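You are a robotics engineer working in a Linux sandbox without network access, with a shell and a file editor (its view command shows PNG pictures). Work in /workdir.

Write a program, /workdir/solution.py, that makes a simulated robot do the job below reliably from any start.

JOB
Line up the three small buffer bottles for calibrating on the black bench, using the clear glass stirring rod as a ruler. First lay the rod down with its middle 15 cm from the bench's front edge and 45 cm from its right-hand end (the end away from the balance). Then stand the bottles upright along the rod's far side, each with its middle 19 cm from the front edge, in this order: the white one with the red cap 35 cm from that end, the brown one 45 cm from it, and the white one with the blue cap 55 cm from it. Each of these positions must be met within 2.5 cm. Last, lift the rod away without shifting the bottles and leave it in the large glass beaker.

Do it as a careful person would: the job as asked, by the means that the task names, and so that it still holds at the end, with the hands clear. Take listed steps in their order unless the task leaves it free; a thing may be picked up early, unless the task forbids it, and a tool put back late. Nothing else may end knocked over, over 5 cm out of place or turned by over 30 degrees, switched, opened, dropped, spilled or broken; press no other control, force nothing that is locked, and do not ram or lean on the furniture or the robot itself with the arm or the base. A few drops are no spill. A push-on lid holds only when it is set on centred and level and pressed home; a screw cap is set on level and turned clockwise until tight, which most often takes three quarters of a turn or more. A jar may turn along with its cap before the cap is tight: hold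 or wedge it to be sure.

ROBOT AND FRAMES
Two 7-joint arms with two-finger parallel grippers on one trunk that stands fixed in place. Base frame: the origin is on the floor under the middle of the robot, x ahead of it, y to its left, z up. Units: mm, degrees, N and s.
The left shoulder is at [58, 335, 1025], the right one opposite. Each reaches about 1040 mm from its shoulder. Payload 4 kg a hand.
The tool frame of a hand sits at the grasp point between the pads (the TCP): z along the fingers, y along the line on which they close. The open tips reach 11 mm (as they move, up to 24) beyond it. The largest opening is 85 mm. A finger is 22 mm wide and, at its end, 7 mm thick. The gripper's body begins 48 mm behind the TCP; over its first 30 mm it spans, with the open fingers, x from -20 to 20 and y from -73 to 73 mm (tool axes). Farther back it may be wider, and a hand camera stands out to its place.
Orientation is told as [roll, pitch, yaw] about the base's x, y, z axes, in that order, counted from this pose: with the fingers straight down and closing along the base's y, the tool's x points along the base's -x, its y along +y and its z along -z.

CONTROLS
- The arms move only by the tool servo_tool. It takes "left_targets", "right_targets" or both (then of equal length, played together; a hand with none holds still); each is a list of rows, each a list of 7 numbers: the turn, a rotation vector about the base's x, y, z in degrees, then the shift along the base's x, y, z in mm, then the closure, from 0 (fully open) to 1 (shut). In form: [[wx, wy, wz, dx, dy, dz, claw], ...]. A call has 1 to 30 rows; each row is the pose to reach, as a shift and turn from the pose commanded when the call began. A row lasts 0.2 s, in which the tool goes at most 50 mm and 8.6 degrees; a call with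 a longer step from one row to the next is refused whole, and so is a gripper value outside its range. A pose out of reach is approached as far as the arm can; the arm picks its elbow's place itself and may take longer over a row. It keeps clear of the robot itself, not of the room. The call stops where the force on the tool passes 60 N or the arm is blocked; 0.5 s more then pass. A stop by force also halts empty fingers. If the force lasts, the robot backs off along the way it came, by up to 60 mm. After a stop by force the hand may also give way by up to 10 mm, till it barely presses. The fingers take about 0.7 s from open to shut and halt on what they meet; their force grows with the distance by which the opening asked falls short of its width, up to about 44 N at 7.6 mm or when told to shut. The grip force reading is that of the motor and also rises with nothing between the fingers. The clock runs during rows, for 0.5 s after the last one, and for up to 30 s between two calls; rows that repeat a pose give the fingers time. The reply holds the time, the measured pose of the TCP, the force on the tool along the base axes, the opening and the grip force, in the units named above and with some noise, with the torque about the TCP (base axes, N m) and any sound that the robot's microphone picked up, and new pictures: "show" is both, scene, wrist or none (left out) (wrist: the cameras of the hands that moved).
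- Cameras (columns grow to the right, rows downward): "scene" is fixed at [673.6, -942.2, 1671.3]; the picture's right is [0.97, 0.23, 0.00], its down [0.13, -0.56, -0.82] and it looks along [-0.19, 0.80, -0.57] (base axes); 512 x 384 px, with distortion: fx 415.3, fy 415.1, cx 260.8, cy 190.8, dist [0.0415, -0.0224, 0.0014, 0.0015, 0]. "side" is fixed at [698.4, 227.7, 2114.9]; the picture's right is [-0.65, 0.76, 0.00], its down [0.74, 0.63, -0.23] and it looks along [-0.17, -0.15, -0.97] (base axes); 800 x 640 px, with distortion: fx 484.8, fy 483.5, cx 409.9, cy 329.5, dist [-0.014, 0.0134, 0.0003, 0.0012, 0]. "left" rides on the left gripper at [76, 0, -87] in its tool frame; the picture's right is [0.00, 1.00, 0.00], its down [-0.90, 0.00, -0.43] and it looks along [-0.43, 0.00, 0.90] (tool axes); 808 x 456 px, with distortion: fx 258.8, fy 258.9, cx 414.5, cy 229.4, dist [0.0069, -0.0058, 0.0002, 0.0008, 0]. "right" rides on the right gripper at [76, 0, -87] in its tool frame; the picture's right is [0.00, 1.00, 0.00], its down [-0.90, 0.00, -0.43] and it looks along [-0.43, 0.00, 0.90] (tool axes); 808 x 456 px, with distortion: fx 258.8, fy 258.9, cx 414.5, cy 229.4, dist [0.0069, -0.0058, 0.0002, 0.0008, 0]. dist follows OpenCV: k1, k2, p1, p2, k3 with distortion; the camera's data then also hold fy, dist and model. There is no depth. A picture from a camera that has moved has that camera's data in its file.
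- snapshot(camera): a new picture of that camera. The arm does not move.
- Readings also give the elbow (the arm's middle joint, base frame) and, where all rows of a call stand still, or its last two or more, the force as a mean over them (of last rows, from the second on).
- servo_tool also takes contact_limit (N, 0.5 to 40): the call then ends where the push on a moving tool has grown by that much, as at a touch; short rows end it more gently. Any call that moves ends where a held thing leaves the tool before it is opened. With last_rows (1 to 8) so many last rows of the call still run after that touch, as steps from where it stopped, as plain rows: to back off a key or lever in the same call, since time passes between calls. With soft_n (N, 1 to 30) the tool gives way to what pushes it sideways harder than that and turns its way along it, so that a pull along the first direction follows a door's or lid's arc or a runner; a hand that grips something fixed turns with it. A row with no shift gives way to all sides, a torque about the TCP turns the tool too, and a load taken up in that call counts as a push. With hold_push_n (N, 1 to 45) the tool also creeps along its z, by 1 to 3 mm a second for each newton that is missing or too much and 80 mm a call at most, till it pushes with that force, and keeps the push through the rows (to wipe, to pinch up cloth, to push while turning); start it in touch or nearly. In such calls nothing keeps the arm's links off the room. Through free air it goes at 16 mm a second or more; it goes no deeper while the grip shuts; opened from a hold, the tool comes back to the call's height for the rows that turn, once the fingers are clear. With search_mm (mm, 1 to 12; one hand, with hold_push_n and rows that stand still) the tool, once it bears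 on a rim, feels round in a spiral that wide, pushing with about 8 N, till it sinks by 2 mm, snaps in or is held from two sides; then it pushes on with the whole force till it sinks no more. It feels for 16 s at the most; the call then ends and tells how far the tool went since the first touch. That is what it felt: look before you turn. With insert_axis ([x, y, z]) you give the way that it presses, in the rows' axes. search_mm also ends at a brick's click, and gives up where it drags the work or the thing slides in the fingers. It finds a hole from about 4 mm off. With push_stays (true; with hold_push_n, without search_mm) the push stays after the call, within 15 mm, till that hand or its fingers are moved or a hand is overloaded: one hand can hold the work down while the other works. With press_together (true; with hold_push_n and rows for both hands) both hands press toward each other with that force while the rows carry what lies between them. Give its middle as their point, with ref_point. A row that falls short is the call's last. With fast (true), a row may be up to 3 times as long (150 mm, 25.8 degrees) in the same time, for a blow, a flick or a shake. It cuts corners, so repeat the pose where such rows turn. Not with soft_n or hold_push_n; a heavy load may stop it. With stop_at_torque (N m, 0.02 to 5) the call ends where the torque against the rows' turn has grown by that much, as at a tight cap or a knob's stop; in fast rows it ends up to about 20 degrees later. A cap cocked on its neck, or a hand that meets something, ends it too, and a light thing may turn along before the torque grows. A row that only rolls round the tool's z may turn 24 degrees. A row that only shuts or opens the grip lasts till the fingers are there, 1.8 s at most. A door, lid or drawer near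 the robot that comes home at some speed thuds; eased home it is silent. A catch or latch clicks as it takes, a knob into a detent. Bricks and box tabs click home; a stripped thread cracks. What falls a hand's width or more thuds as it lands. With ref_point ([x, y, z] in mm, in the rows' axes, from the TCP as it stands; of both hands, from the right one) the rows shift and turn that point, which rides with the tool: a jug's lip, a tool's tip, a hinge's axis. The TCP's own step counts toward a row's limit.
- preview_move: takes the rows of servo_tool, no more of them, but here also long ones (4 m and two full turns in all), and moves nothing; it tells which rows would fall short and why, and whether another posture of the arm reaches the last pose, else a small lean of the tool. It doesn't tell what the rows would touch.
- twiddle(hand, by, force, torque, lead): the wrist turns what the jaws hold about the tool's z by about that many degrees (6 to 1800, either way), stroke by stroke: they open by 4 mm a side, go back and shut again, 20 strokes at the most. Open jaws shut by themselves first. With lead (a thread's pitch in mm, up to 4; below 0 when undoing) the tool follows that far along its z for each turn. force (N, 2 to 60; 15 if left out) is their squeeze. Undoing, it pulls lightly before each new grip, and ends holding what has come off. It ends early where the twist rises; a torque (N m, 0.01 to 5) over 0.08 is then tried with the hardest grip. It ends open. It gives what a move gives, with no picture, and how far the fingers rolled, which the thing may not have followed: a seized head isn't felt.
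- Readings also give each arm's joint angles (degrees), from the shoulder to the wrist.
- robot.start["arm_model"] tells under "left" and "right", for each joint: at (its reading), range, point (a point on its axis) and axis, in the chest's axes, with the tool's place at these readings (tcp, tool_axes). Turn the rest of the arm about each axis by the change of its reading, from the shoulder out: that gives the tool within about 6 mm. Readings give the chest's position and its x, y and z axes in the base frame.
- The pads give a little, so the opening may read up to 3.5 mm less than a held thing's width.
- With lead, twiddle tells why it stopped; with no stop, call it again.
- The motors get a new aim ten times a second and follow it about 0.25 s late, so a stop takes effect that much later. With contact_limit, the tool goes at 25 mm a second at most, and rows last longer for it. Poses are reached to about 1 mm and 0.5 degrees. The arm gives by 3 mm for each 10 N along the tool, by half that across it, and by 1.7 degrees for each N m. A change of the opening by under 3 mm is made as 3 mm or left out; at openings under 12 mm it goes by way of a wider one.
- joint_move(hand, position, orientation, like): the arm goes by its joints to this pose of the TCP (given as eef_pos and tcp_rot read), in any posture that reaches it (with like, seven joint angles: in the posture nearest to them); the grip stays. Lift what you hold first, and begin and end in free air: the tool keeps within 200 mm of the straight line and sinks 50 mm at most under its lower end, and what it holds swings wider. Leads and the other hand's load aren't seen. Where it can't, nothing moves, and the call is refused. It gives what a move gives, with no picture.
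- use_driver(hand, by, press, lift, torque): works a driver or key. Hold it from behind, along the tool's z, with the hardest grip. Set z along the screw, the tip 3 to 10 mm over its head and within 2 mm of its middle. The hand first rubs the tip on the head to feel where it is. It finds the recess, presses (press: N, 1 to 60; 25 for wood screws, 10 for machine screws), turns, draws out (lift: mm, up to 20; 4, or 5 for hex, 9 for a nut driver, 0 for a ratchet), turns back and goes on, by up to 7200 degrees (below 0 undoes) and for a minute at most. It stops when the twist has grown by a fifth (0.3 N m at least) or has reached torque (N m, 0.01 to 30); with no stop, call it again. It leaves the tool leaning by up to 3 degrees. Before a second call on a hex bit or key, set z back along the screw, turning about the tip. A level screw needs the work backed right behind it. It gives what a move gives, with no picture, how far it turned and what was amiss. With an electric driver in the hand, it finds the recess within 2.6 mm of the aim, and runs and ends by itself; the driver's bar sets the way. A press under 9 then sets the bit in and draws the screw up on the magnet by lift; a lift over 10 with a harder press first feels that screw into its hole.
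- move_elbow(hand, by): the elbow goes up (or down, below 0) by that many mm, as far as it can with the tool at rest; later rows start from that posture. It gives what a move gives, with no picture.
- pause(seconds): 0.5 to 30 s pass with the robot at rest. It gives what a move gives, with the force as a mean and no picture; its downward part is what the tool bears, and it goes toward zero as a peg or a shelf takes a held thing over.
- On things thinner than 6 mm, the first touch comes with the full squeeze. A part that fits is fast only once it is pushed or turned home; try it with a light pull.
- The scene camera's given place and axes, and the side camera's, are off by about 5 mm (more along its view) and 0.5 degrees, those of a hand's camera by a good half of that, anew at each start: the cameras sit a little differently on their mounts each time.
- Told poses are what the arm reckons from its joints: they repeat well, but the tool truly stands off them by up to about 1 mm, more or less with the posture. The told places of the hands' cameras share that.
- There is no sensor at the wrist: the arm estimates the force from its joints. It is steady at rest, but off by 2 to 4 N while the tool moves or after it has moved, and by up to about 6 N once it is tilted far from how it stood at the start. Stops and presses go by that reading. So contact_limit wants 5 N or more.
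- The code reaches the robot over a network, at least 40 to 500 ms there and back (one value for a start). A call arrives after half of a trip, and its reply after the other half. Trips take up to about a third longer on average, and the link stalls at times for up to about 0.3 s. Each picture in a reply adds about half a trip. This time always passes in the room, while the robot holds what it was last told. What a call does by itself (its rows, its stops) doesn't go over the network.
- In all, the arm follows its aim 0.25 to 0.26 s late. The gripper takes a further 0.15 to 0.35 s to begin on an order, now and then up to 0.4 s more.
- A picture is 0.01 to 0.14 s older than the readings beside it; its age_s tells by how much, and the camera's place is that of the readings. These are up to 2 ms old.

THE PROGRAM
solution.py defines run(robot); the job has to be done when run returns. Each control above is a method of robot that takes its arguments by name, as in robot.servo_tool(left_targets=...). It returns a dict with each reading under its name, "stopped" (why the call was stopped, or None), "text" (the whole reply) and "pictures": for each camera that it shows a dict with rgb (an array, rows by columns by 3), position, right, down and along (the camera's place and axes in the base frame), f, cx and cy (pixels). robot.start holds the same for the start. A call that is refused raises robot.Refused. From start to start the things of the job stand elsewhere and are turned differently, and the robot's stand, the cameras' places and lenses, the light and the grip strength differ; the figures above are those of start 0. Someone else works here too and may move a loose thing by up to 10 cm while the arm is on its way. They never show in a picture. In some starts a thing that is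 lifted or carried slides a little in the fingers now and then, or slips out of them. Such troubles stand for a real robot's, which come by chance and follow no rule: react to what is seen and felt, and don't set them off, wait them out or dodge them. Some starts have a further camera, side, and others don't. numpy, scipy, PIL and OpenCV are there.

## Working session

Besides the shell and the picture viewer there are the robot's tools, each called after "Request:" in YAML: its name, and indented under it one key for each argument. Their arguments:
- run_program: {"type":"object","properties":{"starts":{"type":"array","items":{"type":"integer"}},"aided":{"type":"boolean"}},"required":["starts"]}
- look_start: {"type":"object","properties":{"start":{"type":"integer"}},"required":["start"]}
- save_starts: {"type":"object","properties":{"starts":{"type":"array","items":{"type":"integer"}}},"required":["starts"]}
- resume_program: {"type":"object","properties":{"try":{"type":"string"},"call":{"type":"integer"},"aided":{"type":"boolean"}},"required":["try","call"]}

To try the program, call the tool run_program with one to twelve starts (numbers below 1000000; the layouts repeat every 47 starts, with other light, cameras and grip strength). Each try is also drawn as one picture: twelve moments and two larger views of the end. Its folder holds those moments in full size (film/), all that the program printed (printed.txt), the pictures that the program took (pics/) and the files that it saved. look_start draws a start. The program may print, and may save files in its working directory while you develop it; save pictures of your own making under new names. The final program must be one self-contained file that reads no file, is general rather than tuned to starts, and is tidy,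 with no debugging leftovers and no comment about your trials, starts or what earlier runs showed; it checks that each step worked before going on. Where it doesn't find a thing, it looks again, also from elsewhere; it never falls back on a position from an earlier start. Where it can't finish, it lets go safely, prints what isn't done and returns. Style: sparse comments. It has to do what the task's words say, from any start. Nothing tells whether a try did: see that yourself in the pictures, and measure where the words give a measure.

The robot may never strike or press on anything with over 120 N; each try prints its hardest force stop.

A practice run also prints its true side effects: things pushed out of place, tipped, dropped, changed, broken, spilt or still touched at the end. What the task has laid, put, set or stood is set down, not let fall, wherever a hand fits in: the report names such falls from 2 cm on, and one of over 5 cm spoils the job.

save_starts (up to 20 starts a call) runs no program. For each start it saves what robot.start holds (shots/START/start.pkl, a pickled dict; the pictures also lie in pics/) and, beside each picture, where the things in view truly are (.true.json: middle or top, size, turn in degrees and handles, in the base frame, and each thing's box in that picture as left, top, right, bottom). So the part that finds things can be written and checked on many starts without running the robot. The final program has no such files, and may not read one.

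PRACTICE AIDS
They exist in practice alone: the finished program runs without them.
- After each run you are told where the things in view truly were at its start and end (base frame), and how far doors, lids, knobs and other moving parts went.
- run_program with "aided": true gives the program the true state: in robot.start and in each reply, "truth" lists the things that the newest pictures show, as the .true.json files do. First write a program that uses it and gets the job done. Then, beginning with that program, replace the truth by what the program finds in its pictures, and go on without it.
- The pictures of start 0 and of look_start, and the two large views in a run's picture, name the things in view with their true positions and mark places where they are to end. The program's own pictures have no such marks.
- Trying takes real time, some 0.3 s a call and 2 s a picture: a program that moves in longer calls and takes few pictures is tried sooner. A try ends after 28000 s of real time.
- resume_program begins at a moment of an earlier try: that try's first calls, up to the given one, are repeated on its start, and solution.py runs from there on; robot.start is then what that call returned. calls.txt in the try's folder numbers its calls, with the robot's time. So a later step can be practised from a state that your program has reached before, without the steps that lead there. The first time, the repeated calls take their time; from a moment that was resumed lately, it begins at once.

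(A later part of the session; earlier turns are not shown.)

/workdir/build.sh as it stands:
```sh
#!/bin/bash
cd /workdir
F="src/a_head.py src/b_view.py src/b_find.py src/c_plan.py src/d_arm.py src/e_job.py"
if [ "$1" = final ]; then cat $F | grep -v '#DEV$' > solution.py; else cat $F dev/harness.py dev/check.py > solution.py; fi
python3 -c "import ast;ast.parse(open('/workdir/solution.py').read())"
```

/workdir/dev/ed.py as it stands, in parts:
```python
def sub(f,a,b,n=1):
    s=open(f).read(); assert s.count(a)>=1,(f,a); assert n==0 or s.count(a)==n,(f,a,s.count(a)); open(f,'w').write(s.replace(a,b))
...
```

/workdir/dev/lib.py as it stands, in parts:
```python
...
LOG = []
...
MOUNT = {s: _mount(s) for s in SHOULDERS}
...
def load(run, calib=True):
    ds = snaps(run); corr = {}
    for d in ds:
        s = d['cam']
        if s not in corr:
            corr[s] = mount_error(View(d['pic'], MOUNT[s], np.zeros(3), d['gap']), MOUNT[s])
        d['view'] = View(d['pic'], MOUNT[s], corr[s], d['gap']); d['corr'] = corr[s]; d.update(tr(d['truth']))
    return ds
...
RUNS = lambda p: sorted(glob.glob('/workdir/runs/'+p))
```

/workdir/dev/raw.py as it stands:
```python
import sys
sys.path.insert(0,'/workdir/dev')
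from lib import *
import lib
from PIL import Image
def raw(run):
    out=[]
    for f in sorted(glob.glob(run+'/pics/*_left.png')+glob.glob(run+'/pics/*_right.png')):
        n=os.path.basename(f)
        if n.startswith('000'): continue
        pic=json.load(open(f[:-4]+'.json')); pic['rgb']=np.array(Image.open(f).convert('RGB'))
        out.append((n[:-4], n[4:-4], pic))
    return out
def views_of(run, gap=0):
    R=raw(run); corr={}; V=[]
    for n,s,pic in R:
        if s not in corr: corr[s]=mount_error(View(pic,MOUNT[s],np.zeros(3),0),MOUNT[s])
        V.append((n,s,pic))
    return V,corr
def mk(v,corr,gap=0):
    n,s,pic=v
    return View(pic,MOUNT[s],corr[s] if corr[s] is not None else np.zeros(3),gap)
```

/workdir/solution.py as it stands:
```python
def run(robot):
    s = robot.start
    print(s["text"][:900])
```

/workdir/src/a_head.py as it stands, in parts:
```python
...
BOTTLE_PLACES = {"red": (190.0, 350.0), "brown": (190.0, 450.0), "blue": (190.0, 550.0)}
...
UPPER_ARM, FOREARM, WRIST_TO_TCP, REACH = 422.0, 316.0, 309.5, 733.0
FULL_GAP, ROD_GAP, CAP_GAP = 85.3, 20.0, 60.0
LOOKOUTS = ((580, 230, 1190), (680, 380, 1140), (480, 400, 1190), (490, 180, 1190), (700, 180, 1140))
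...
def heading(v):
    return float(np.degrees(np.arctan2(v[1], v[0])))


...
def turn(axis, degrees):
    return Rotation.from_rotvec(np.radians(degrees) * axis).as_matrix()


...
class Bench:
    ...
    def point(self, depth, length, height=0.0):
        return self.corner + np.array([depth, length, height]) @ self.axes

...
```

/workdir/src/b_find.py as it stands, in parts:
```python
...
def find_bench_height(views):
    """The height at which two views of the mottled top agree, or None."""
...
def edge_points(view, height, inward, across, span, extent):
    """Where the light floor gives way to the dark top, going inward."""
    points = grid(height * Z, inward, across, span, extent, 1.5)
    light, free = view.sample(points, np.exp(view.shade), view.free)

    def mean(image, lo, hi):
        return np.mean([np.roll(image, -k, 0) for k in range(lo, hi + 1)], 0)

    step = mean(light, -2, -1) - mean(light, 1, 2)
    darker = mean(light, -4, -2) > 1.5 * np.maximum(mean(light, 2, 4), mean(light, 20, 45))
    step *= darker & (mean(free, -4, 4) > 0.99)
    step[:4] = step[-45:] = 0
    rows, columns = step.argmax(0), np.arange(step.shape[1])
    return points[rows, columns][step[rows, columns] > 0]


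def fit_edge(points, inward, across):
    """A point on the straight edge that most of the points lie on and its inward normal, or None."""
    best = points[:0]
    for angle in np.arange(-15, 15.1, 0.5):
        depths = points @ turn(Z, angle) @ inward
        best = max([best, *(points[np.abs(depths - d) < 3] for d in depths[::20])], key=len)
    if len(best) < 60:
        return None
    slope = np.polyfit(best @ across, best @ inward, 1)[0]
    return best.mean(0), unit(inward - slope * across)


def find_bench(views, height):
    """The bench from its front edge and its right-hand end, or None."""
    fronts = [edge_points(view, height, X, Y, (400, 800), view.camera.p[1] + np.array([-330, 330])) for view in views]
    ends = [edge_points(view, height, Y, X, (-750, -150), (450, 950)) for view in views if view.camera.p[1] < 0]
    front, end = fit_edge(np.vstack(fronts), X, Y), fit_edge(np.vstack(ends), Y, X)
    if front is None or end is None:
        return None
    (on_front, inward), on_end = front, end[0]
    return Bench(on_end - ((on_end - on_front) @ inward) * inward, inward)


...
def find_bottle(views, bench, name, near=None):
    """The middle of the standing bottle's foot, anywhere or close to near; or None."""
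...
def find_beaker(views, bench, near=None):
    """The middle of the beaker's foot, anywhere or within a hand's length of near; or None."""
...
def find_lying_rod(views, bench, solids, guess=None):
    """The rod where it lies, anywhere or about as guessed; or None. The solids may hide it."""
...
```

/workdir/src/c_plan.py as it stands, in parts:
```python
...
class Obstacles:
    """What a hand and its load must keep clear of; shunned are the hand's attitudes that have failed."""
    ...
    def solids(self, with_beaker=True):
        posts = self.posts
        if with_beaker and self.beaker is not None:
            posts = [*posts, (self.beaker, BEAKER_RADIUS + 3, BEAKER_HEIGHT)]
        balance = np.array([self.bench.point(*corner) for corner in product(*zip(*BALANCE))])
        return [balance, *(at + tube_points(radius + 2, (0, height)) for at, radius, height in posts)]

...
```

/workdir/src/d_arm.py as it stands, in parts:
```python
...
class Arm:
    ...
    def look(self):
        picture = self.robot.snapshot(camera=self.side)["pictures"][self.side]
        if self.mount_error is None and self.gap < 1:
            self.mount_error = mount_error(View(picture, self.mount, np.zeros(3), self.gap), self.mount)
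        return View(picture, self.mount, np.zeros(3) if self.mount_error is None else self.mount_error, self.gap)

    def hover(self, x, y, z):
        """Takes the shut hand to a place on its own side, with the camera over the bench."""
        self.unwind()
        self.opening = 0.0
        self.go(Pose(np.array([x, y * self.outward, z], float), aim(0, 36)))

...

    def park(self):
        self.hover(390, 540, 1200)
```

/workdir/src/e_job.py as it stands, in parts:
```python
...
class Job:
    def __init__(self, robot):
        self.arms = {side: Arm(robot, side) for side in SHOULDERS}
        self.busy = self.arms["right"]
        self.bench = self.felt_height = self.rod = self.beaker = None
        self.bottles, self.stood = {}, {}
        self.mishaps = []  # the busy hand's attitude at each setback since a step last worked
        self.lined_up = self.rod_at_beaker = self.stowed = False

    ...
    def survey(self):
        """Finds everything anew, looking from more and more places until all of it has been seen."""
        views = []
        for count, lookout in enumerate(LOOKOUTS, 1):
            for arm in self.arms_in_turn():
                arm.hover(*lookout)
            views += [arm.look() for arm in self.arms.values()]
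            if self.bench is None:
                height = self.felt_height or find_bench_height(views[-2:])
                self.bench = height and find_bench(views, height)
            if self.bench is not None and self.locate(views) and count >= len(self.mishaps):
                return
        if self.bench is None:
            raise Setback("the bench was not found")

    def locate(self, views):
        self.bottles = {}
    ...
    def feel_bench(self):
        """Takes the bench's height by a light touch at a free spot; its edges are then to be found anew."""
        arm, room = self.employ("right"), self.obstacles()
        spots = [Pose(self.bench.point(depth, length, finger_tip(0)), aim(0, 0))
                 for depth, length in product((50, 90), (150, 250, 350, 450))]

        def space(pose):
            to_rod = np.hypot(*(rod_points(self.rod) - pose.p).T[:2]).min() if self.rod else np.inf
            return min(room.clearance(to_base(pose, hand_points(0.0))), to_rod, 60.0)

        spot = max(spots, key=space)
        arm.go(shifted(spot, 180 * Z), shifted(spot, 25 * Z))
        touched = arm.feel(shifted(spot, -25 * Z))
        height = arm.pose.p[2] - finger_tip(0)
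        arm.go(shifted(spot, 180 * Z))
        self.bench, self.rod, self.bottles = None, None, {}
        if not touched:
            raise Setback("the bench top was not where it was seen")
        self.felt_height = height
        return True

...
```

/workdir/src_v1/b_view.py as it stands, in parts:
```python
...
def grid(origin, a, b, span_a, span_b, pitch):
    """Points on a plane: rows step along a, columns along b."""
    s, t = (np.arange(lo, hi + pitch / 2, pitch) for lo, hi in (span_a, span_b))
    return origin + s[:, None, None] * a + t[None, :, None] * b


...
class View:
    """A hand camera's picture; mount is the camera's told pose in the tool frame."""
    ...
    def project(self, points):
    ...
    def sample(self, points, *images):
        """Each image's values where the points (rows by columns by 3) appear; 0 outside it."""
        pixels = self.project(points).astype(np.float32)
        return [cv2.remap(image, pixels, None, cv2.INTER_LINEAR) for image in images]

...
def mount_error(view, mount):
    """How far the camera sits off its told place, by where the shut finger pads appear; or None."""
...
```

Request:
resume_program:
  try: "runs/021_start166"
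  call: 11

```text
start 166: the program ran to its end; ended at 36 s after 0 calls; force stops 0; side effects: none; picture: runs/023_start166/film.png
truly, at the start (base frame, mm): stirring rod middle [727.0, -212.0, 838.0], turned 90.0 degrees; balance bench top top [760.0, 50.0, 835.0], turned 0.0 degrees; acid buffer bottle middle [850.0, -250.0, 900.0], turned 0.0 degrees; neutral buffer bottle middle [858.0, -84.0, 900.0], turned 166.0 degrees; alkaline buffer bottle middle [878.0, 211.0, 900.0], turned 179.0 degrees; large beaker middle [649.0, 264.0, 908.0], turned 12.0 degrees
truly, at the end (base frame, mm): stirring rod middle [727.0, -212.0, 838.0], turned 90.0 degrees; balance bench top top [760.0, 50.0, 835.0], turned 0.0 degrees; acid buffer bottle middle [850.0, -250.0, 900.0], turned 0.0 degrees; neutral buffer bottle middle [858.0, -84.0, 900.0], turned 166.0 degrees; alkaline buffer bottle middle [878.0, 211.0, 900.0], turned 179.0 degrees; large beaker middle [649.0, 264.0, 908.0], turned 12.0 degrees; bottle cap middle [850.0, -250.0, 959.0], turned 0.0 degrees; spares drawer middle [741.0, -54.0, 680.0], slid to 0.0 (shut 0.0, open 350.0); bottle cap middle [858.0, -84.0, 959.0], turned 166.0 degrees; bench balance tare key middle [703.0, 571.0, 939.0], slid to -0.0 (shut 0.0, open 2.0)
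truly, parts that move: bench balance tare key slides from 0 (shut) to 2 (open) mm: -0 at the start, -0 to -0 on the way, -0 at the end; spares drawer slides from 0 (shut) to 350 (open) mm: 0 at the start, 0 to 0 on the way, 0 at the end
clock: 35.3
left_eef_pos: [389.7, 540.8, 1200.4]
left_tcp_rot: [-0.1, 35.8, -179.7]
left_force: [-0.2, 0.5, 1.7]
left_torque: [-0.11, -0.15, -0.01]
left_finger_gap: 0.0
left_gripper_force: 30.6
left_joint angles: [39.5, -29.5, 54.0, 97.4, 14.5, 65.5, 16.0]
left_elbow: [-91.2, 465.0, 1394.0]
right_eef_pos: [586.3, -292.1, 859.1]
right_tcp_rot: [0.1, 0.0, 180.0]
right_force: [1.1, -0.4, 1.5]
right_torque: [0.26, 0.14, 0.02]
right_finger_gap: 0.0
right_gripper_force: 28.5
right_joint angles: [18.8, 41.3, 25.2, 85.6, -19.4, 57.5, 11.4]
right_elbow: [326.9, -245.9, 1339.0]
right joints allow a turn about the tool's z of: [220.0, -220.0]
chest position: [-0.3, -0.0, 1024.8]
chest axes: [[1.0, 0.0, 0.0], [0.0, 1.0, 0.0], [0.0, 0.0, 1.0]]
stopped in row 4 (right hand): the force on the tool changed by as much as was asked; the commanded pose now lies on the row's line, as far along as the tool g
```

Request:
save_starts:
  starts: [166]

```text
shots/166: start.pkl, pics/000_scene.true.json, pics/000_right.true.json, pics/000_left.true.json, pics/000_side.true.json
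```

```bash
cd /workdir && ./build.sh final && cat > /tmp/t166b.py <<'EOF'
import sys; sys.path.insert(0,'/workdir/dev')
from raw import *
V,corr=views_of('/workdir/runs/021_start166'); print(corr)
vs=[mk(v,corr) for v in V[2:12]]
for h in (834.6,834.7,834.8,834.9,835.0,835.1):
  bench=find_bench(vs[:2],h); print(h,bench.corner,bench.inward)
  for k in (2,):
    views=vs[:k]; lib.LOG.clear()
    bs={n:find_bottle(views,bench,n) for n in BOTTLE_PLACES}
    bk=find_beaker(views,bench)
    room=Obstacles(bench,{n:f for n,f in bs.items() if f is not None},bk)
    rod=find_lying_rod(views,bench,room.solids())
    print(k,bs,bk,rod,[(l[0],*np.round(l[1:],2).tolist()) for l in lib.LOG])
EOF
python /tmp/t166b.py | cut -c1-420
```

```text
{'left': array([-2. , -0.3, -1.3]), 'right': array([-1.4, -0.3, -0.9])}
834.6 [ 537.  -447.9  834.6] [1. 0. 0.]
2 {'red': array([ 854.8, -247.9,  834.6]), 'brown': array([862.2, -79.8, 834.6]), 'blue': array([882.6, 214. , 834.6])} [652.  267.7 834.6] Rod(middle=array([ 729.7, -210.2,  838.1]), axis=array([0., 1., 0.])) [('red', 0.949999988079071, 0.5199999809265137), ('brown', 0.8700000047683716, 0.3400000035762787), ('blue', 0.949999988079071, 0.4300000071525574), ('beaker', 0.4300000071525574, 0.14000000059604645), ('rod', 
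834.7 [ 537.  -447.9  834.7] [1. 0. 0.]
2 {'red': array([ 854.8, -247.9,  834.7]), 'brown': array([862.1, -79.8, 834.7]), 'blue': array([882.6, 214. , 834.7])} [652.  267.7 834.7] Rod(middle=array([ 729.7, -210.2,  838.2]), axis=array([0., 1., 0.])) [('red', 0.949999988079071, 0.5199999809265137), ('brown', 0.8700000047683716, 0.3400000035762787), ('blue', 0.949999988079071, 0.4300000071525574), ('beaker', 0.4300000071525574, 0.14000000059604645), ('rod', 
834.8 [ 537.  -447.8  834.8] [1. 0. 0.]
2 {'red': array([ 854.7, -247.8,  834.8]), 'brown': array([862.1, -79.7, 834.8]), 'blue': array([882.6, 214.1, 834.8])} [652.  267.8 834.8] Rod(middle=array([ 729.7, -210.1,  838.3]), axis=array([0., 1., 0.])) [('red', 0.9599999785423279, 0.5199999809265137), ('brown', 0.8700000047683716, 0.3499999940395355), ('blue', 0.949999988079071, 0.4300000071525574), ('beaker', 0.4300000071525574, 0.14000000059604645), ('rod',
834.9 [ 537.  -447.8  834.9] [1. 0. 0.]
2 {'red': array([ 854.7, -247.7,  834.9]), 'brown': array([861.5, -79.6, 834.9]), 'blue': array([882.5, 214.2, 834.9])} [652.  267.8 834.9] Rod(middle=array([ 729.7, -210.1,  838.4]), axis=array([0., 1., 0.])) [('red', 0.9599999785423279, 0.5299999713897705), ('brown', 0.8700000047683716, 0.3499999940395355), ('blue', 0.949999988079071, 0.4300000071525574), ('beaker', 0.4300000071525574, 0.14000000059604645), ('rod',
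835.0 [ 536.9 -447.7  835. ] [1. 0. 0.]
2 {'red': array([ 854.7, -247.7,  835. ]), 'brown': array([861.5, -79.6, 835. ]), 'blue': array([882. , 214.2, 835. ])} [652.  267.9 835. ] Rod(middle=array([ 729.7, -210. ,  838.5]), axis=array([0., 1., 0.])) [('red', 0.9599999785423279, 0.5299999713897705), ('brown', 0.8700000047683716, 0.3499999940395355), ('blue', 0.949999988079071, 0.4300000071525574), ('beaker', 0.4300000071525574, 0.14000000059604645), ('rod',
835.1 [ 537.  -447.6  835.1] [1. 0. 0.]
2 {'red': array([ 854.7, -247.6,  835.1]), 'brown': array([861.5, -79.5, 835.1]), 'blue': array([881.9, 214.3, 835.1])} [652.  268.  835.1] Rod(middle=array([ 729.2, -209.4,  838.6]), axis=array([0., 1., 0.])) [('red', 0.9599999785423279, 0.5299999713897705), ('brown', 0.8700000047683716, 0.3499999940395355), ('blue', 0.949999988079071, 0.4399999976158142), ('beaker', 0.4300000071525574, 0.14000000059604645), ('rod',
```

```bash
cd /workdir && cat > /tmp/t166c.py <<'EOF'
import sys; sys.path.insert(0,'/workdir/dev')
from raw import *
src=''.join(open(f'/workdir/src/{f}.py').read() for f in ('a_head','b_view','b_find','c_plan','d_arm','e_job'))
G={'LOG':[]}; exec(src,G)
R=raw('/workdir/runs/021_start166')
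st=pickle.load(open('/workdir/shots/166/start.pkl','rb'))
print({k:(v if k!='rgb' else v.shape) for k,v in st['pictures']['left'].items()})
print(json.load(open('/workdir/runs/021_start166/pics/000_left.json')))
class Rb:
    start=st; Refused=Exception
    q=list(R)
    def snapshot(s,camera):
        n,side,p=s.q.pop(0); assert side==camera; return {'pictures':{camera:p}}
job=G['Job'](Rb())
for a in job.arms.values():
    a.reading=dict(st,left_finger_gap=0.0,right_finger_gap=0.0)
    a.hover=lambda *x:None
job.survey(); print(G['LOG'],job.bench.corner,[a.mount_error for a in job.arms.values()]); G['LOG'].clear()
job.bench=None; job.felt_height=859.1-G['finger_tip'](0); print(job.felt_height)
job.survey(); print(G['LOG'],job.bench.corner,job.bench.inward,job.rod,job.bottles,job.beaker,len(Rb.q),len(R))
EOF
python /tmp/t166c.py | cut -c1-900
```

```text
{'position': array([ 278.9,  124.4, 1260.5]), 'right': array([0., 1., 0.]), 'down': array([ 0.9, -0. ,  0.4]), 'along': array([ 0.4,  0. , -0.9]), 'f': 258.8, 'cx': 414.5, 'cy': 229.4, 'fy': 258.9, 'dist': array([ 0., -0.,  0.,  0.,  0.]), 'model': 'radial', 'age_s': 0.036, 'rgb': (456, 808, 3)}
{'position': [278.9, 124.4, 1260.5], 'right': [0.0005, 1.0, 0.0005], 'down': [0.9024, -0.0007, 0.4309], 'along': [0.4309, 0.0002, -0.9024], 'f': 258.8, 'cx': 414.5, 'cy': 229.4, 'fy': 258.9, 'dist': [0.0069, -0.0058, 0.0002, 0.0008, 0], 'model': 'radial', 'age_s': 0.036}
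[('height', np.float32(0.7510595)), ('red', np.float32(0.9591512), np.float32(0.49126288)), ('brown', np.float32(0.86087364), np.float32(0.32435873)), ('blue', np.float32(0.9735767), np.float32(0.5427964)), ('beaker', np.float32(0.44611585), np.float32(0.13879378)), ('rod', np.float64(0.15318091213703156))] [ 536.1 -442.4  842. ] [array([-2.2, -0.5, -1.4]), array([-1.7, -1.3, -1.1])]
834.844781897193
[('red', np.float32(0.95345306), np.float32(0.5164772)), ('brown', np.float32(0.8650906), np.float32(0.3353364)), ('blue', np.float32(0.9474832), np.float32(0.42365593)), ('beaker', np.float32(0.41925701), np.float32(0.13933118)), ('rod', np.float64(0.14967585439682007))] [ 537.9 -446.7  834.8] [1. 0. 0.] Rod(middle=array([ 729.3, -208.8,  838.3]), axis=array([0., 1., 0.])) {'red': array([ 854.4, -246.5,  834.8]), 'brown': array([861.6, -78.4, 834.8]), 'blue': array([881.8, 214.2, 834.8])} [651.  267.4 834.8] 88 92
```

```bash
cd /workdir && cat > /tmp/t166d.py <<'EOF'
import sys; sys.path.insert(0,'/workdir/dev')
from raw import *
R=raw('/workdir/runs/021_start166')
for n,s,p in R[:14]: print(n,p['position'],p['along'])
rng=np.random.default_rng(0)
for t in range(30):
    corr={'left':np.array([-2.2,-.5,-1.4])+rng.normal(0,.4,3),'right':np.array([-1.7,-1.3,-1.1])+rng.normal(0,.4,3)}
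    vs=[mk(v,corr) for v in R[2:4]]
    h=834.8+rng.normal(0,.3)
    b=find_bench(vs,h); print(round(h,1),b and (b.corner,round(heading(b.inward),2)))
EOF
python /tmp/t166d.py | cut -c1-200; diff runs/021_start166/solution.py solution.py && echo same
```

```text
007_left [590.6, 229.5, 1306.6] [0.186, 0.0018, -0.9826]
008_right [590.5, -230.2, 1304.9] [0.1823, 0.0008, -0.9833]
020_left [591.1, 231.6, 1306.6] [0.1801, 0.0027, -0.9837]
021_right [592.2, -228.9, 1303.7] [0.178, -0.0024, -0.984]
025_left [690.6, 379.4, 1256.7] [0.1853, 0.0044, -0.9827]
026_right [690.3, -379.9, 1254.7] [0.1874, 0.0022, -0.9823]
030_left [491.5, 401.7, 1306.3] [0.1822, -0.0027, -0.9832]
031_right [490.6, -398.3, 1304.8] [0.1843, -0.0011, -0.9828]
035_left [500.0, 182.0, 1306.9] [0.1821, -0.0031, -0.9833]
036_right [500.6, -179.7, 1304.7] [0.1845, -0.0018, -0.9829]
040_left [711.0, 180.3, 1255.9] [0.1851, -0.0019, -0.9827]
041_right [710.6, -178.4, 1255.2] [0.1816, 0.0061, -0.9833]
045_left [590.6, 229.8, 1305.6] [0.1859, 0.007, -0.9825]
046_right [592.1, -228.6, 1304.0] [0.1799, -0.0007, -0.9837]
835.2 (array([ 538. , -446.5,  835.2]), 0.08)
834.7 (array([ 732.6, -446.9,  834.7]), 0.09)
834.8 (array([ 533.7, -445.9,  834.8]), -0.17)
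834.5 (array([ 532. , -445.8,  834.5]), -0.33)
834.9 (array([ 733.4, -446.4,  834.9]), 0.11)
835.3 (array([ 734.2, -447.2,  835.3]), 0.32)
835.3 (array([ 536.1, -446.2,  835.3]), -0.08)
834.9 (array([ 733.4, -447. ,  834.9]), 0.11)
835.3 (array([ 732.5, -446.3,  835.3]), 0.08)
834.1 (array([ 536.3, -447.5,  834.1]), 0.01)
834.6 (array([ 733.1, -447.5,  834.6]), 0.11)
834.5 (array([ 534. , -445.6,  834.5]), -0.23)
834.7 (array([ 536.5, -446.3,  834.7]), 0.01)
834.6 (array([ 733.4, -447.1,  834.6]), 0.1)
835.1 (array([ 734.4, -446.5,  835.1]), 0.35)
834.8 (array([ 731.6, -446.4,  834.8]), -0.01)
835.1 (array([ 733.3, -446.8,  835.1]), 0.12)
834.6 (array([ 534. , -445.4,  834.6]), -0.23)
834.9 (array([ 733.1, -445.9,  834.9]), 0.13)
835.2 (array([ 534.1, -446.6,  835.2]), -0.22)
834.2 (array([ 733.4, -447.1,  834.2]), 0.1)
834.6 (array([ 733.1, -446.7,  834.6]), 0.05)
835.0 (array([ 733.1, -446.4,  835. ]), 0.12)
834.4 (array([ 536.5, -447. ,  834.4]), 0.01)
835.0 (array([ 537.8, -446.7,  835. ]), -0.02)
834.5 (array([ 732.2, -446.4,  834.5]), 0.06)
834.9 (array([ 536.8, -446.3,  834.9]), 0.03)
835.3 (array([ 534.4, -446.1,  835.3]), -0.11)
834.3 (array([ 734.3, -446.5,  834.3]), 0.33)
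835.2 (array([ 733.1, -445.9,  835.2]), 0.05)
same
```

```bash
cd /workdir && cat > /tmp/t166e.py <<'EOF'
import sys; sys.path.insert(0,'/workdir/dev')
from raw import *
R=raw('/workdir/runs/021_start166')
corr={'left':np.array([-2.2,-.5,-1.4]),'right':np.array([-1.7,-1.3,-1.1])}
ims=[]
for v in R[2:4]:
    view=mk(v,corr); im=v[2]['rgb'][...,::-1].copy()
    P=edge_points(view,835,X,Y,(400,800),view.camera.p[1]+np.array([-330,330]))
    for u in view.project(P): cv2.circle(im,tuple(int(round(c)) for c in u),1,(0,0,255),-1)
    if view.camera.p[1]<0:
        P2=edge_points(view,835,Y,X,(-750,-150),(450,950))
        for u in view.project(P2): cv2.circle(im,tuple(int(round(c)) for c in u),1,(0,255,0),-1)
    ims.append(im); print(np.histogram(P[:,0],np.arange(400,801,10))[0])
    pts=grid(835*Z,X,Y,(480,600),view.camera.p[1]+np.array([-300,300]),1.5)
    l,=view.sample(pts,np.exp(view.shade))
    for c in (20,100,300,380): print(np.round(l[10:70:2,c]).astype(int))
cv2.imwrite('/tmp/a.png',np.vstack(ims))
EOF
python /tmp/t166e.py
```

```text
[  0   0   0   0   0   0   0   0   0   0   0   0   0 157   7   0   0   0   0   0   0   0   0   0   0   2   0   0   0   0   4   3   9  13   0   0   0   0   0   0]
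[146 147 146 145 144 143 140 142 148 145 148 148 149 151 124  65  58  58  53  46  45  46  47  50  51  53  53  54  57  60]
[ 26  25  27  27  27  38  36  27  25  27  27  24  36 118 125  88  88  90  91  89  89  86  85  83  85  86  86  85  86  88]
[ 18  18  17  15  10  12  17  19  20  19  17  16  52 132  82  39  35  34  34  34  34  35  31  30  29  27  27  27  29  27]
[171 169 168 164 166 169 168 166 163 167 167 164 165 163  96  40  36  34  33  34  36  38  39  39  39  41  42  41  38  36]
[  0   0   0   0   0   0   0   0   0   0   0   0   0  95   0   0   0   0   0   0   0   0   0   0   0   0   0   0   0   0   0   0   0 167   0   0   0   0   0   0]
[199 198 194 196 197 192 189 194 195 194 193 187 190 196 195 193 192 190 189 187 184 188 181 183 181 173 188 191 189 188]
[ 17  20  29  30  30  30  30  31  30  26  71 172 170 159  79  57  59  64  67  69  70  69  67  64  62  59  58  55  56  58]
[ 39  38  33  32  33  33  33  33  32  32  95 194 194 151 101 106 105 100  95  92  90  87  89  92  94  94  93  91  91  90]
[163 167 169 166 167 168 167 165 159 159 161 163 164 114  65  63  58  58  62  65  68  74  76  73  68  62  58  59  60  62]
```

View /tmp/a.png

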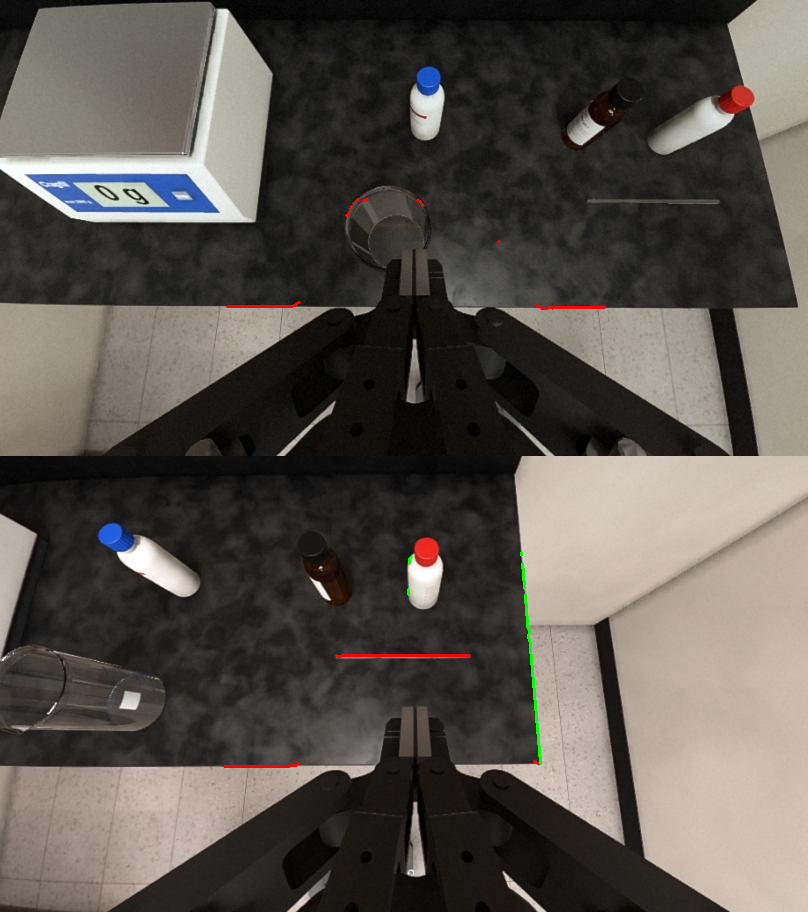

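```bash
cd /workdir && cat dev/ed.py && cat > dev/tbench.py <<'EOF'
import sys; sys.path.insert(0,'/workdir/dev')
from raw import *
from multiprocessing import Pool
def truth_bench(start):
    L=start%47
    for f in glob.glob(f'/workdir/shots/{L}/pics/*.true.json'):
        T=json.load(open(f)); T=T if isinstance(T,list) else T.get('things') or list(T.values())[0]
        for t in T:
            if t['name']=='balance bench top': return np.array([t['top'][0]-230,t['top'][1]-500,835.])
def rivals(P,inward,across):
    e=fit_edge(P,inward,across)
    if e is None: return 0,0
    d=np.abs((P-e[0])@e[1]); n=(d<6).sum(); Q=P[d>=12]; best=0
    for a in np.arange(-15,15.1,1):
        dd=Q@turn(Z,a)@inward
        for x in dd[::5]: best=max(best,(np.abs(dd-x)<5).sum())
    return n,best
def one(run):
    cv2.setNumThreads(1)
    try: R=raw(run)
    except Exception: return []
    if len(R)<4 or abs(R[0][2]['position'][0]-590)>8: return []
    start=int(run.split('start')[-1]); c=truth_bench(start); out=[]
    corr={s:mount_error(View(p,MOUNT[s],np.zeros(3),0),MOUNT[s]) for n,s,p in R[:2]}
    for k in (0,2):
        vs=[mk(v,corr) for v in R[k:k+2]]
        if len({v[1] for v in R[k:k+2]})<2 or abs(vs[0].camera.p[0]-590)>10: continue
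        got=[]; fe=lib.fit_edge
        def spy(P,i,a): got.append((P,i,a)); return fe(P,i,a)
        lib.fit_edge=spy; b=find_bench(vs,835.); lib.fit_edge=fe
        e=None if b is None else b.point(190,450)-(c+(190,450,0))
        out.append((run.split('/')[-1],k,c[0],e,b and heading(b.inward),rivals(*got[0]),rivals(*got[1])))
    return out
if __name__=='__main__':
    runs=[r for p in sys.argv[1:] for r in RUNS(p)]
    with Pool(os.cpu_count()) as p: res=[x for o in p.map(one,runs) for x in o]
    E=np.array([r[3] for r in res if r[3] is not None])
    print(len(res),'none',sum(r[3] is None for r in res),'mean',E.mean(0),'sd',E.std(0),'min',E.min(0),'max',E.max(0),'heading sd',round(np.std([r[4] for r in res if r[3] is not None]),2))
    for j in (5,6):
        print('worst',j,[(r[0],r[2],int(r[j][0]),int(r[j][1])) for r in sorted(res,key=lambda r:-r[j][1]/max(r[j][0],1))[:6]])
        print('fewest',[(r[0],int(r[j][0])) for r in sorted(res,key=lambda r:r[j][0])[:5]])
EOF
nproc; time python dev/tbench.py '01[4-9]*' '02[0-2]*'
```

```text
def sub(f,a,b,n=1):
    s=open(f).read(); assert s.count(a)>=1,(f,a); assert n==0 or s.count(a)==n,(f,a,s.count(a)); open(f,'w').write(s.replace(a,b))
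def cut(f,a,b,new):
    s=open(f).read(); i=s.index(a); j=s.index(b,i); open(f,'w').write(s[:i]+new+s[j:])
H,V,F,P,A,J=[f'/workdir/src/{x}.py' for x in 'a_head b_view b_find c_plan d_arm e_job'.split()]
2
148 none 0 mean [7.  2.1 0. ] sd [1.4 2.3 0. ] min [ 2.8 -4.   0. ] max [10.   7.3  0. ] heading sd 0.19
worst 5 [('020_start152', np.float64(530.0), 201, 159), ('022_start166', np.float64(530.0), 262, 187), ('021_start166', np.float64(530.0), 263, 185), ('020_start152', np.float64(530.0), 192, 128), ('020_start150', np.float64(530.0), 311, 206), ('022_start166', np.float64(530.0), 262, 166)]
fewest [('020_start152', 192), ('020_start152', 201), ('020_start149', 252), ('020_start149', 252), ('021_start166', 255)]
worst 6 [('017_start73', np.float64(530.0), 203, 67), ('017_start73', np.float64(530.0), 203, 66), ('016_start73', np.float64(530.0), 210, 60), ('016_start73', np.float64(530.0), 210, 60), ('020_start156', np.float64(530.0), 219, 55), ('020_start156', np.float64(530.0), 220, 54)]
fewest [('017_start73', 203), ('017_start73', 203), ('016_start73', 210), ('016_start73', 210), ('020_start156', 219)]
real	0m30.204s
user	0m53.142s
sys	0m2.588s
```

```bash
cd /workdir && python - <<'EOF'
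import sys; sys.path.insert(0,'dev')
from ed import *
sub(F,'''    darker = mean(light, -4, -2) > 1.5 * np.maximum(mean(light, 2, 4), mean(light, 20, 45))
    step *= darker & (mean(free, -4, 4) > 0.99)
    step[:4] = step[-45:] = 0''','''    floor = np.minimum(mean(light, -4, -2), mean(light, -16, -8))
    top = np.maximum(mean(light, 2, 4), mean(light, 20, 45))
    step *= (floor > 1.5 * top) & (mean(free, -16, 4) > 0.99)
    step[:16] = step[-45:] = 0''')
sub(F,"points[np.abs(depths - d) < 3]","points[np.abs(depths - d) < 5]")
sub(F,"(400, 800), view.camera.p[1] + np.array([-330, 330]))","(400, 800), (-450, 450))")
EOF
time python dev/tbench.py '01[4-9]*' '02[0-2]*'
```

```text
148 none 0 mean [7.1 2.1 0. ] sd [1.5 2.3 0. ] min [ 2.9 -4.   0. ] max [10.4  7.3  0. ] heading sd 0.27
worst 5 [('016_start80', np.float64(530.0), 493, 138), ('017_start80', np.float64(530.0), 494, 138), ('016_start80', np.float64(530.0), 489, 136), ('017_start80', np.float64(530.0), 493, 136), ('020_start157', np.float64(530.0), 537, 78), ('020_start157', np.float64(530.0), 543, 73)]
fewest [('016_start80', 489), ('016_start80', 493), ('017_start80', 493), ('017_start80', 494), ('021_start167', 510)]
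worst 6 [('017_start73', np.float64(530.0), 203, 67), ('017_start73', np.float64(530.0), 203, 66), ('016_start73', np.float64(530.0), 210, 60), ('016_start73', np.float64(530.0), 210, 60), ('020_start156', np.float64(530.0), 219, 55), ('020_start156', np.float64(530.0), 220, 54)]
fewest [('017_start73', 203), ('017_start73', 203), ('016_start73', 210), ('016_start73', 210), ('020_start156', 219)]
real	0m30.621s
user	0m57.726s
sys	0m2.395s
```

```bash
cd /workdir && python - <<'EOF'
import sys; sys.path.insert(0,'dev')
from ed import *
sub(H,'''FULL_GAP, ROD_GAP''','''EASY_POSTURE = [15.0, 5.0, 0.0, 85.0, 5.0, 55.0, -15.0]
FULL_GAP, ROD_GAP''')
sub(A,'''    def park(self):''','''    def ease_shoulder(self):
        """Turns a shoulder that has wound towards its joints' ends back, with the hand staying in place."""
        angles = self.reading[self.side + "_joint angles"]
        if max(abs(angles[0]), abs(angles[2])) > 50:
            with suppress(self.robot.Refused):
                self.reading = self.robot.joint_move(hand=self.side, position=self.reading[self.side + "_eef_pos"],
                                                     orientation=self.reading[self.side + "_tcp_rot"],
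                                                     like=EASY_POSTURE)

    def park(self):''')
sub(J,'''                arm.hover(*lookout)
            views += [arm.look() for arm in self.arms.values()]
            if self.bench is None:
                height = self.felt_height or find_bench_height(views[-2:])
                self.bench = height and find_bench(views, height)
            if self.bench is not None and self.locate(views) and count >= len(self.mishaps):
                return
''','''                arm.hover(*lookout)
                arm.ease_shoulder()
            views += [arm.look() for arm in self.arms.values()]
            if not self.bench_settled:
                height = self.felt_height or find_bench_height(views[-2:])
                self.bench = height and find_bench(views, height)
            if self.bench is not None and self.locate(views):
                self.bench_settled = self.felt_height is not None
                if count >= len(self.mishaps):
                    return
''')
sub(J,"self.lined_up = self.rod_at_beaker = self.stowed = False","self.bench_settled = self.lined_up = self.rod_at_beaker = self.stowed = False")
sub(J,'''        self.bench, self.rod, self.bottles = None, None, {}
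''','')
sub(J,"by a light touch at a free spot; its edges are then to be found anew.","by a light touch at a free spot.")
EOF
./build.sh; sed -n '/def survey/,/def locate/p' src/e_job.py; sed -n '/def undone/,$p' src/e_job.py
```

```text
    def survey(self):
        """Finds everything anew, looking from more and more places until all of it has been seen."""
        views = []
        for count, lookout in enumerate(LOOKOUTS, 1):
            for arm in self.arms_in_turn():
                arm.hover(*lookout)
                arm.ease_shoulder()
            views += [arm.look() for arm in self.arms.values()]
            if not self.bench_settled:
                height = self.felt_height or find_bench_height(views[-2:])
                self.bench = height and find_bench(views, height)
            if self.bench is not None and self.locate(views):
                self.bench_settled = self.felt_height is not None
                if count >= len(self.mishaps):
                    return
        if self.bench is None:
            raise Setback("the bench was not found")

    def locate(self, views):
    def undone(self):
        """What is still to do, in order."""
        bottles = [f"standing the {name} bottle in its place" for name in self.bottles_to_stand()]
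        self.lined_up = self.lined_up or not bottles
        return (["laying the rod down as a ruler"] * self.ruler_wanted() + bottles
                + ["leaving the rod in the beaker"] * (not self.stowed))

    def advance(self):
        """Takes the next step; tells whether there was a way to. A bottle that is hemmed in waits for the others."""
        if self.felt_height is None:
            return self.feel_bench()
        if self.ruler_wanted():
            return self.lay_rod(self.rod_goal())
        if self.bottles_to_stand():
            return any(map(self.stand_bottle, self.bottles_to_stand()))
        return self.stow_rod()

    def work(self):
        """Looks, takes a step and looks again, until all is seen to be done or nothing helps."""
        for rounds_left in range(24, -1, -1):
            try:
                self.survey()
                undone = self.undone()
                if not undone or not rounds_left or len(self.mishaps) > 7:
                    break
                if not self.advance():
                    raise Setback(f"no way was found of {undone[0]}")
                self.mishaps = []
            except Setback as setback:
                print("Trying again:", setback)
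                self.mishaps.append(self.busy.pose.R)
                self.busy.withdraw(self.felt_height)
        for arm in self.arms_in_turn():
            with suppress(Setback):
                arm.park()
        for words in self.undone():
            print("Not done:", words)


def run(robot):
    Job(robot).work()
```

```bash
cd /workdir && python - <<'EOF'
import sys; sys.path.insert(0,'dev')
from ed import *
sub(J,'''                arm.ease_shoulder()
''','''                if count == 1:
                    arm.ease_shoulder()
''')
sub(J,"                self.bench = height and find_bench(views, height)\n","                self.bench, self.rod, self.bottles = height and find_bench(views, height), None, {}\n")
EOF
./build.sh
```

```text
(no output)
```

Request:
run_program:
  starts: [160,65,42]
  aided: true

```text
start 160: the program ran to its end; ended at 272 s after 128 calls; force stops 0; side effects: none; picture: runs/025_start160/film.png
truly, at the start (base frame, mm): stirring rod middle [709.0, -268.0, 838.0], turned 90.0 degrees; balance bench top top [760.0, 50.0, 835.0], turned 0.0 degrees; acid buffer bottle middle [856.0, -260.0, 900.0], turned 146.0 degrees; neutral buffer bottle middle [879.0, -133.0, 900.0], turned -60.0 degrees; alkaline buffer bottle middle [867.0, 221.0, 900.0], turned 99.0 degrees; large beaker middle [916.0, 375.0, 908.0], turned -161.0 degrees
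truly, at the end (base frame, mm): stirring rod middle [934.0, 361.0, 943.0], turned 148.0 degrees; balance bench top top [760.0, 50.0, 835.0], turned 0.0 degrees; acid buffer bottle middle [726.0, -103.0, 900.0], turned 160.0 degrees; neutral buffer bottle middle [726.0, -2.0, 900.0], turned -48.0 degrees; alkaline buffer bottle middle [723.0, 100.0, 900.0], turned 88.0 degrees; large beaker middle [916.0, 375.0, 908.0], turned -161.0 degrees; bench balance tare key middle [703.0, 571.0, 939.0], slid to -0.0 (shut 0.0, open 2.0)
truly, parts that move: bench balance tare key slides from 0 (shut) to 2 (open) mm: -0 at the start, -0 to -0 on the way, -0 at the end; spares drawer slides from 0 (shut) to 350 (open) mm: 0 at the start, 0 to 0 on the way, 0 at the end

start 65: the program ran to its end; ended at 343 s after 165 calls; force stops 0; side effects: none; picture: runs/025_start65/film.png
truly, at the start (base frame, mm): stirring rod middle [817.0, -200.0, 838.0], turned 90.0 degrees; balance bench top top [810.0, 100.0, 835.0], turned 0.0 degrees; acid buffer bottle middle [906.0, -216.0, 900.0], turned 153.0 degrees; neutral buffer bottle middle [923.0, -73.0, 900.0], turned -63.0 degrees; alkaline buffer bottle middle [909.0, 278.0, 900.0], turned 172.0 degrees; large beaker middle [880.0, 433.0, 908.0], turned 88.0 degrees
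truly, at the end (base frame, mm): stirring rod middle [896.0, 448.0, 943.0], turned 45.0 degrees; balance bench top top [810.0, 100.0, 835.0], turned 0.0 degrees; acid buffer bottle middle [778.0, -47.0, 900.0], turned 151.0 degrees; neutral buffer bottle middle [778.0, 54.0, 900.0], turned -66.0 degrees; alkaline buffer bottle middle [771.0, 154.0, 900.0], turned 176.0 degrees; large beaker middle [880.0, 433.0, 908.0], turned 88.0 degrees
truly, parts that move: bench balance tare key slides from 0 (shut) to 2 (open) mm: -0 at the start, -0 to -0 on the way, -0 at the end; spares drawer slides from 0 (shut) to 350 (open) mm: 0 at the start, 0 to 0 on the way, 0 at the end; weighing drawer slides from 0 (shut) to 350 (open) mm: 0 at the start, 0 to 0 on the way, 0 at the end
Trying again: stopped in row 12 (left hand): the held thing left the tool; the commanded pose is now the measured one
Trying again: stopped in row 5 (left hand): the held thing left the tool; the commanded pose is now the measured one

start 42: the program ran to its end; ended at 310 s after 141 calls; force stops 0; side effects: none; picture: runs/025_start42/film.png
truly, at the start (base frame, mm): stirring rod middle [764.0, -268.0, 838.0], turned 90.0 degrees; balance bench top top [760.0, 0.0, 835.0], turned 0.0 degrees; acid buffer bottle middle [868.0, -274.0, 900.0], turned -32.0 degrees; neutral buffer bottle middle [860.0, -150.0, 900.0], turned 0.0 degrees; alkaline buffer bottle middle [896.0, 26.0, 900.0], turned 151.0 degrees; large beaker middle [600.0, 237.0, 908.0], turned -96.0 degrees
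truly, at the end (base frame, mm): stirring rod middle [596.0, 215.0, 943.0], turned 85.0 degrees; balance bench top top [760.0, 0.0, 835.0], turned 0.0 degrees; acid buffer bottle middle [726.0, -152.0, 900.0], turned -22.0 degrees; neutral buffer bottle middle [726.0, -52.0, 900.0], turned 11.0 degrees; alkaline buffer bottle middle [727.0, 48.0, 900.0], turned 178.0 degrees; large beaker middle [600.0, 237.0, 908.0], turned -97.0 degrees; bench balance tare key middle [703.0, 521.0, 939.0], slid to -0.0 (shut 0.0, open 2.0)
truly, parts that move: bench balance tare key slides from 0 (shut) to 2 (open) mm: -0 at the start, -0 to -0 on the way, -0 at the end; spares drawer slides from 0 (shut) to 350 (open) mm: 0 at the start, 0 to 0 on the way, 0 at the end
Trying again: the rod is not where it was
```

```bash
cd /workdir && for d in runs/024*; do echo $d; grep -B1 "ease_shoulder" $d/log.txt | sed -e 's/F \[[^]]*\]//' | cut -c1-170; done
```

```text
runs/024*grep: runs/024*/log.txt: No such file or directory
```

```bash
cd /workdir && for d in runs/025*; do echo $d; grep -B1 "ease_shoulder" $d/log.txt | sed -e 's/F \[[^]]*\]//' | cut -c1-170; done
python - <<'EOF'
import pickle,numpy as np
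from scipy.spatial.transform import Rotation as Ro
st=pickle.load(open('/workdir/shots/0/start.pkl','rb'))
def fk(side,q):
    m=st['arm_model'][side]; p=np.array(m['tcp'],float)
    for k in range(6,-1,-1):
        R=Ro.from_rotvec(np.radians(q[k]-m['at'][k])*np.array(m['axis'][k])); c=np.array(m['point'][k]); p=c+R.apply(p-c)
    return p+(0,0,1024.7)
import re,glob
for f in glob.glob('/workdir/runs/025*/log.txt'):
    L=open(f).read().split('\n')
    for i,l in enumerate(L):
        if 'ease_shoulder' in l:
            a,b=[np.array(eval(re.search(r' q (\[.*?\])',x)[1]),float) for x in (L[i-1],l)]
            s='left' if ' l [' in l else 'right'
            P=np.array([fk(s,a+t*(b-a)) for t in np.linspace(0,1,21)]); print(s,(P-P[0]).min(0).round(),(P-P[0]).max(0).round())
EOF
```

```text
runs/025_start160
4 14.1 r ['hover', 'survey'] [579.9, -229.9, 1189.6] [0.1, 36.2, -180.0]  gap 0.0 q [149, -6, 130, 87, 18, 55, -23]  []
5 20.6 r ['ease_shoulder', 'survey'] [579.7, -230.3, 1189.8] [0.3, 36.2, -179.9]  gap 0.0 q [27, 5, 11, 86, 10, 54, -19]  []
runs/025_start42
4 15.1 r ['hover', 'survey'] [580.0, -229.8, 1190.3] [0.4, 35.8, 180.0]  gap 0.0 q [145, -7, 124, 86, 21, 56, -25]  []
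5 21.5 r ['ease_shoulder', 'survey'] [580.0, -230.3, 1190.5] [0.3, 35.7, 179.9]  gap 0.0 q [23, 5, 7, 85, 11, 56, -20]  []
--
96 208.7 l ['hover', 'survey'] [580.6, 230.5, 1190.4] [0.4, 36.1, -179.7]  gap 0.0 q [55, 5, 44, 87, 4, 54, -14]  []
97 211.4 l ['ease_shoulder', 'survey'] [580.5, 230.6, 1190.7] [0.3, 36.2, -179.6]  gap 0.0 q [20, 5, 4, 86, 11, 55, -20]  []
runs/025_start65
2 7.2 l ['hover', 'survey'] [580.2, 229.4, 1190.4] [-0.1, 35.7, -179.9]  gap 0.0 q [145, -7, 124, 86, 20, 57, -25]  []
3 13.5 l ['ease_shoulder', 'survey'] [580.3, 229.1, 1190.1] [-0.2, 35.8, -179.8]  gap 0.0 q [24, 5, 9, 85, 11, 55, -20]  []
left [-9.  0.  0.] [ 5. 10. 47.]
right [-10.  -2.  -0.] [ 0.  8. 42.]
right [-15.  -5.  -4.] [ 0.  2. 44.]
left [-2. -2. -4.] [0. 0. 0.]
```

```bash
cd /workdir && ./build.sh final && md5sum solution.py && awk 'length>120' solution.py; python -m pyflakes solution.py 2>/dev/null
```

```text
3244a134594eab96f5dd877041c88097  solution.py
```

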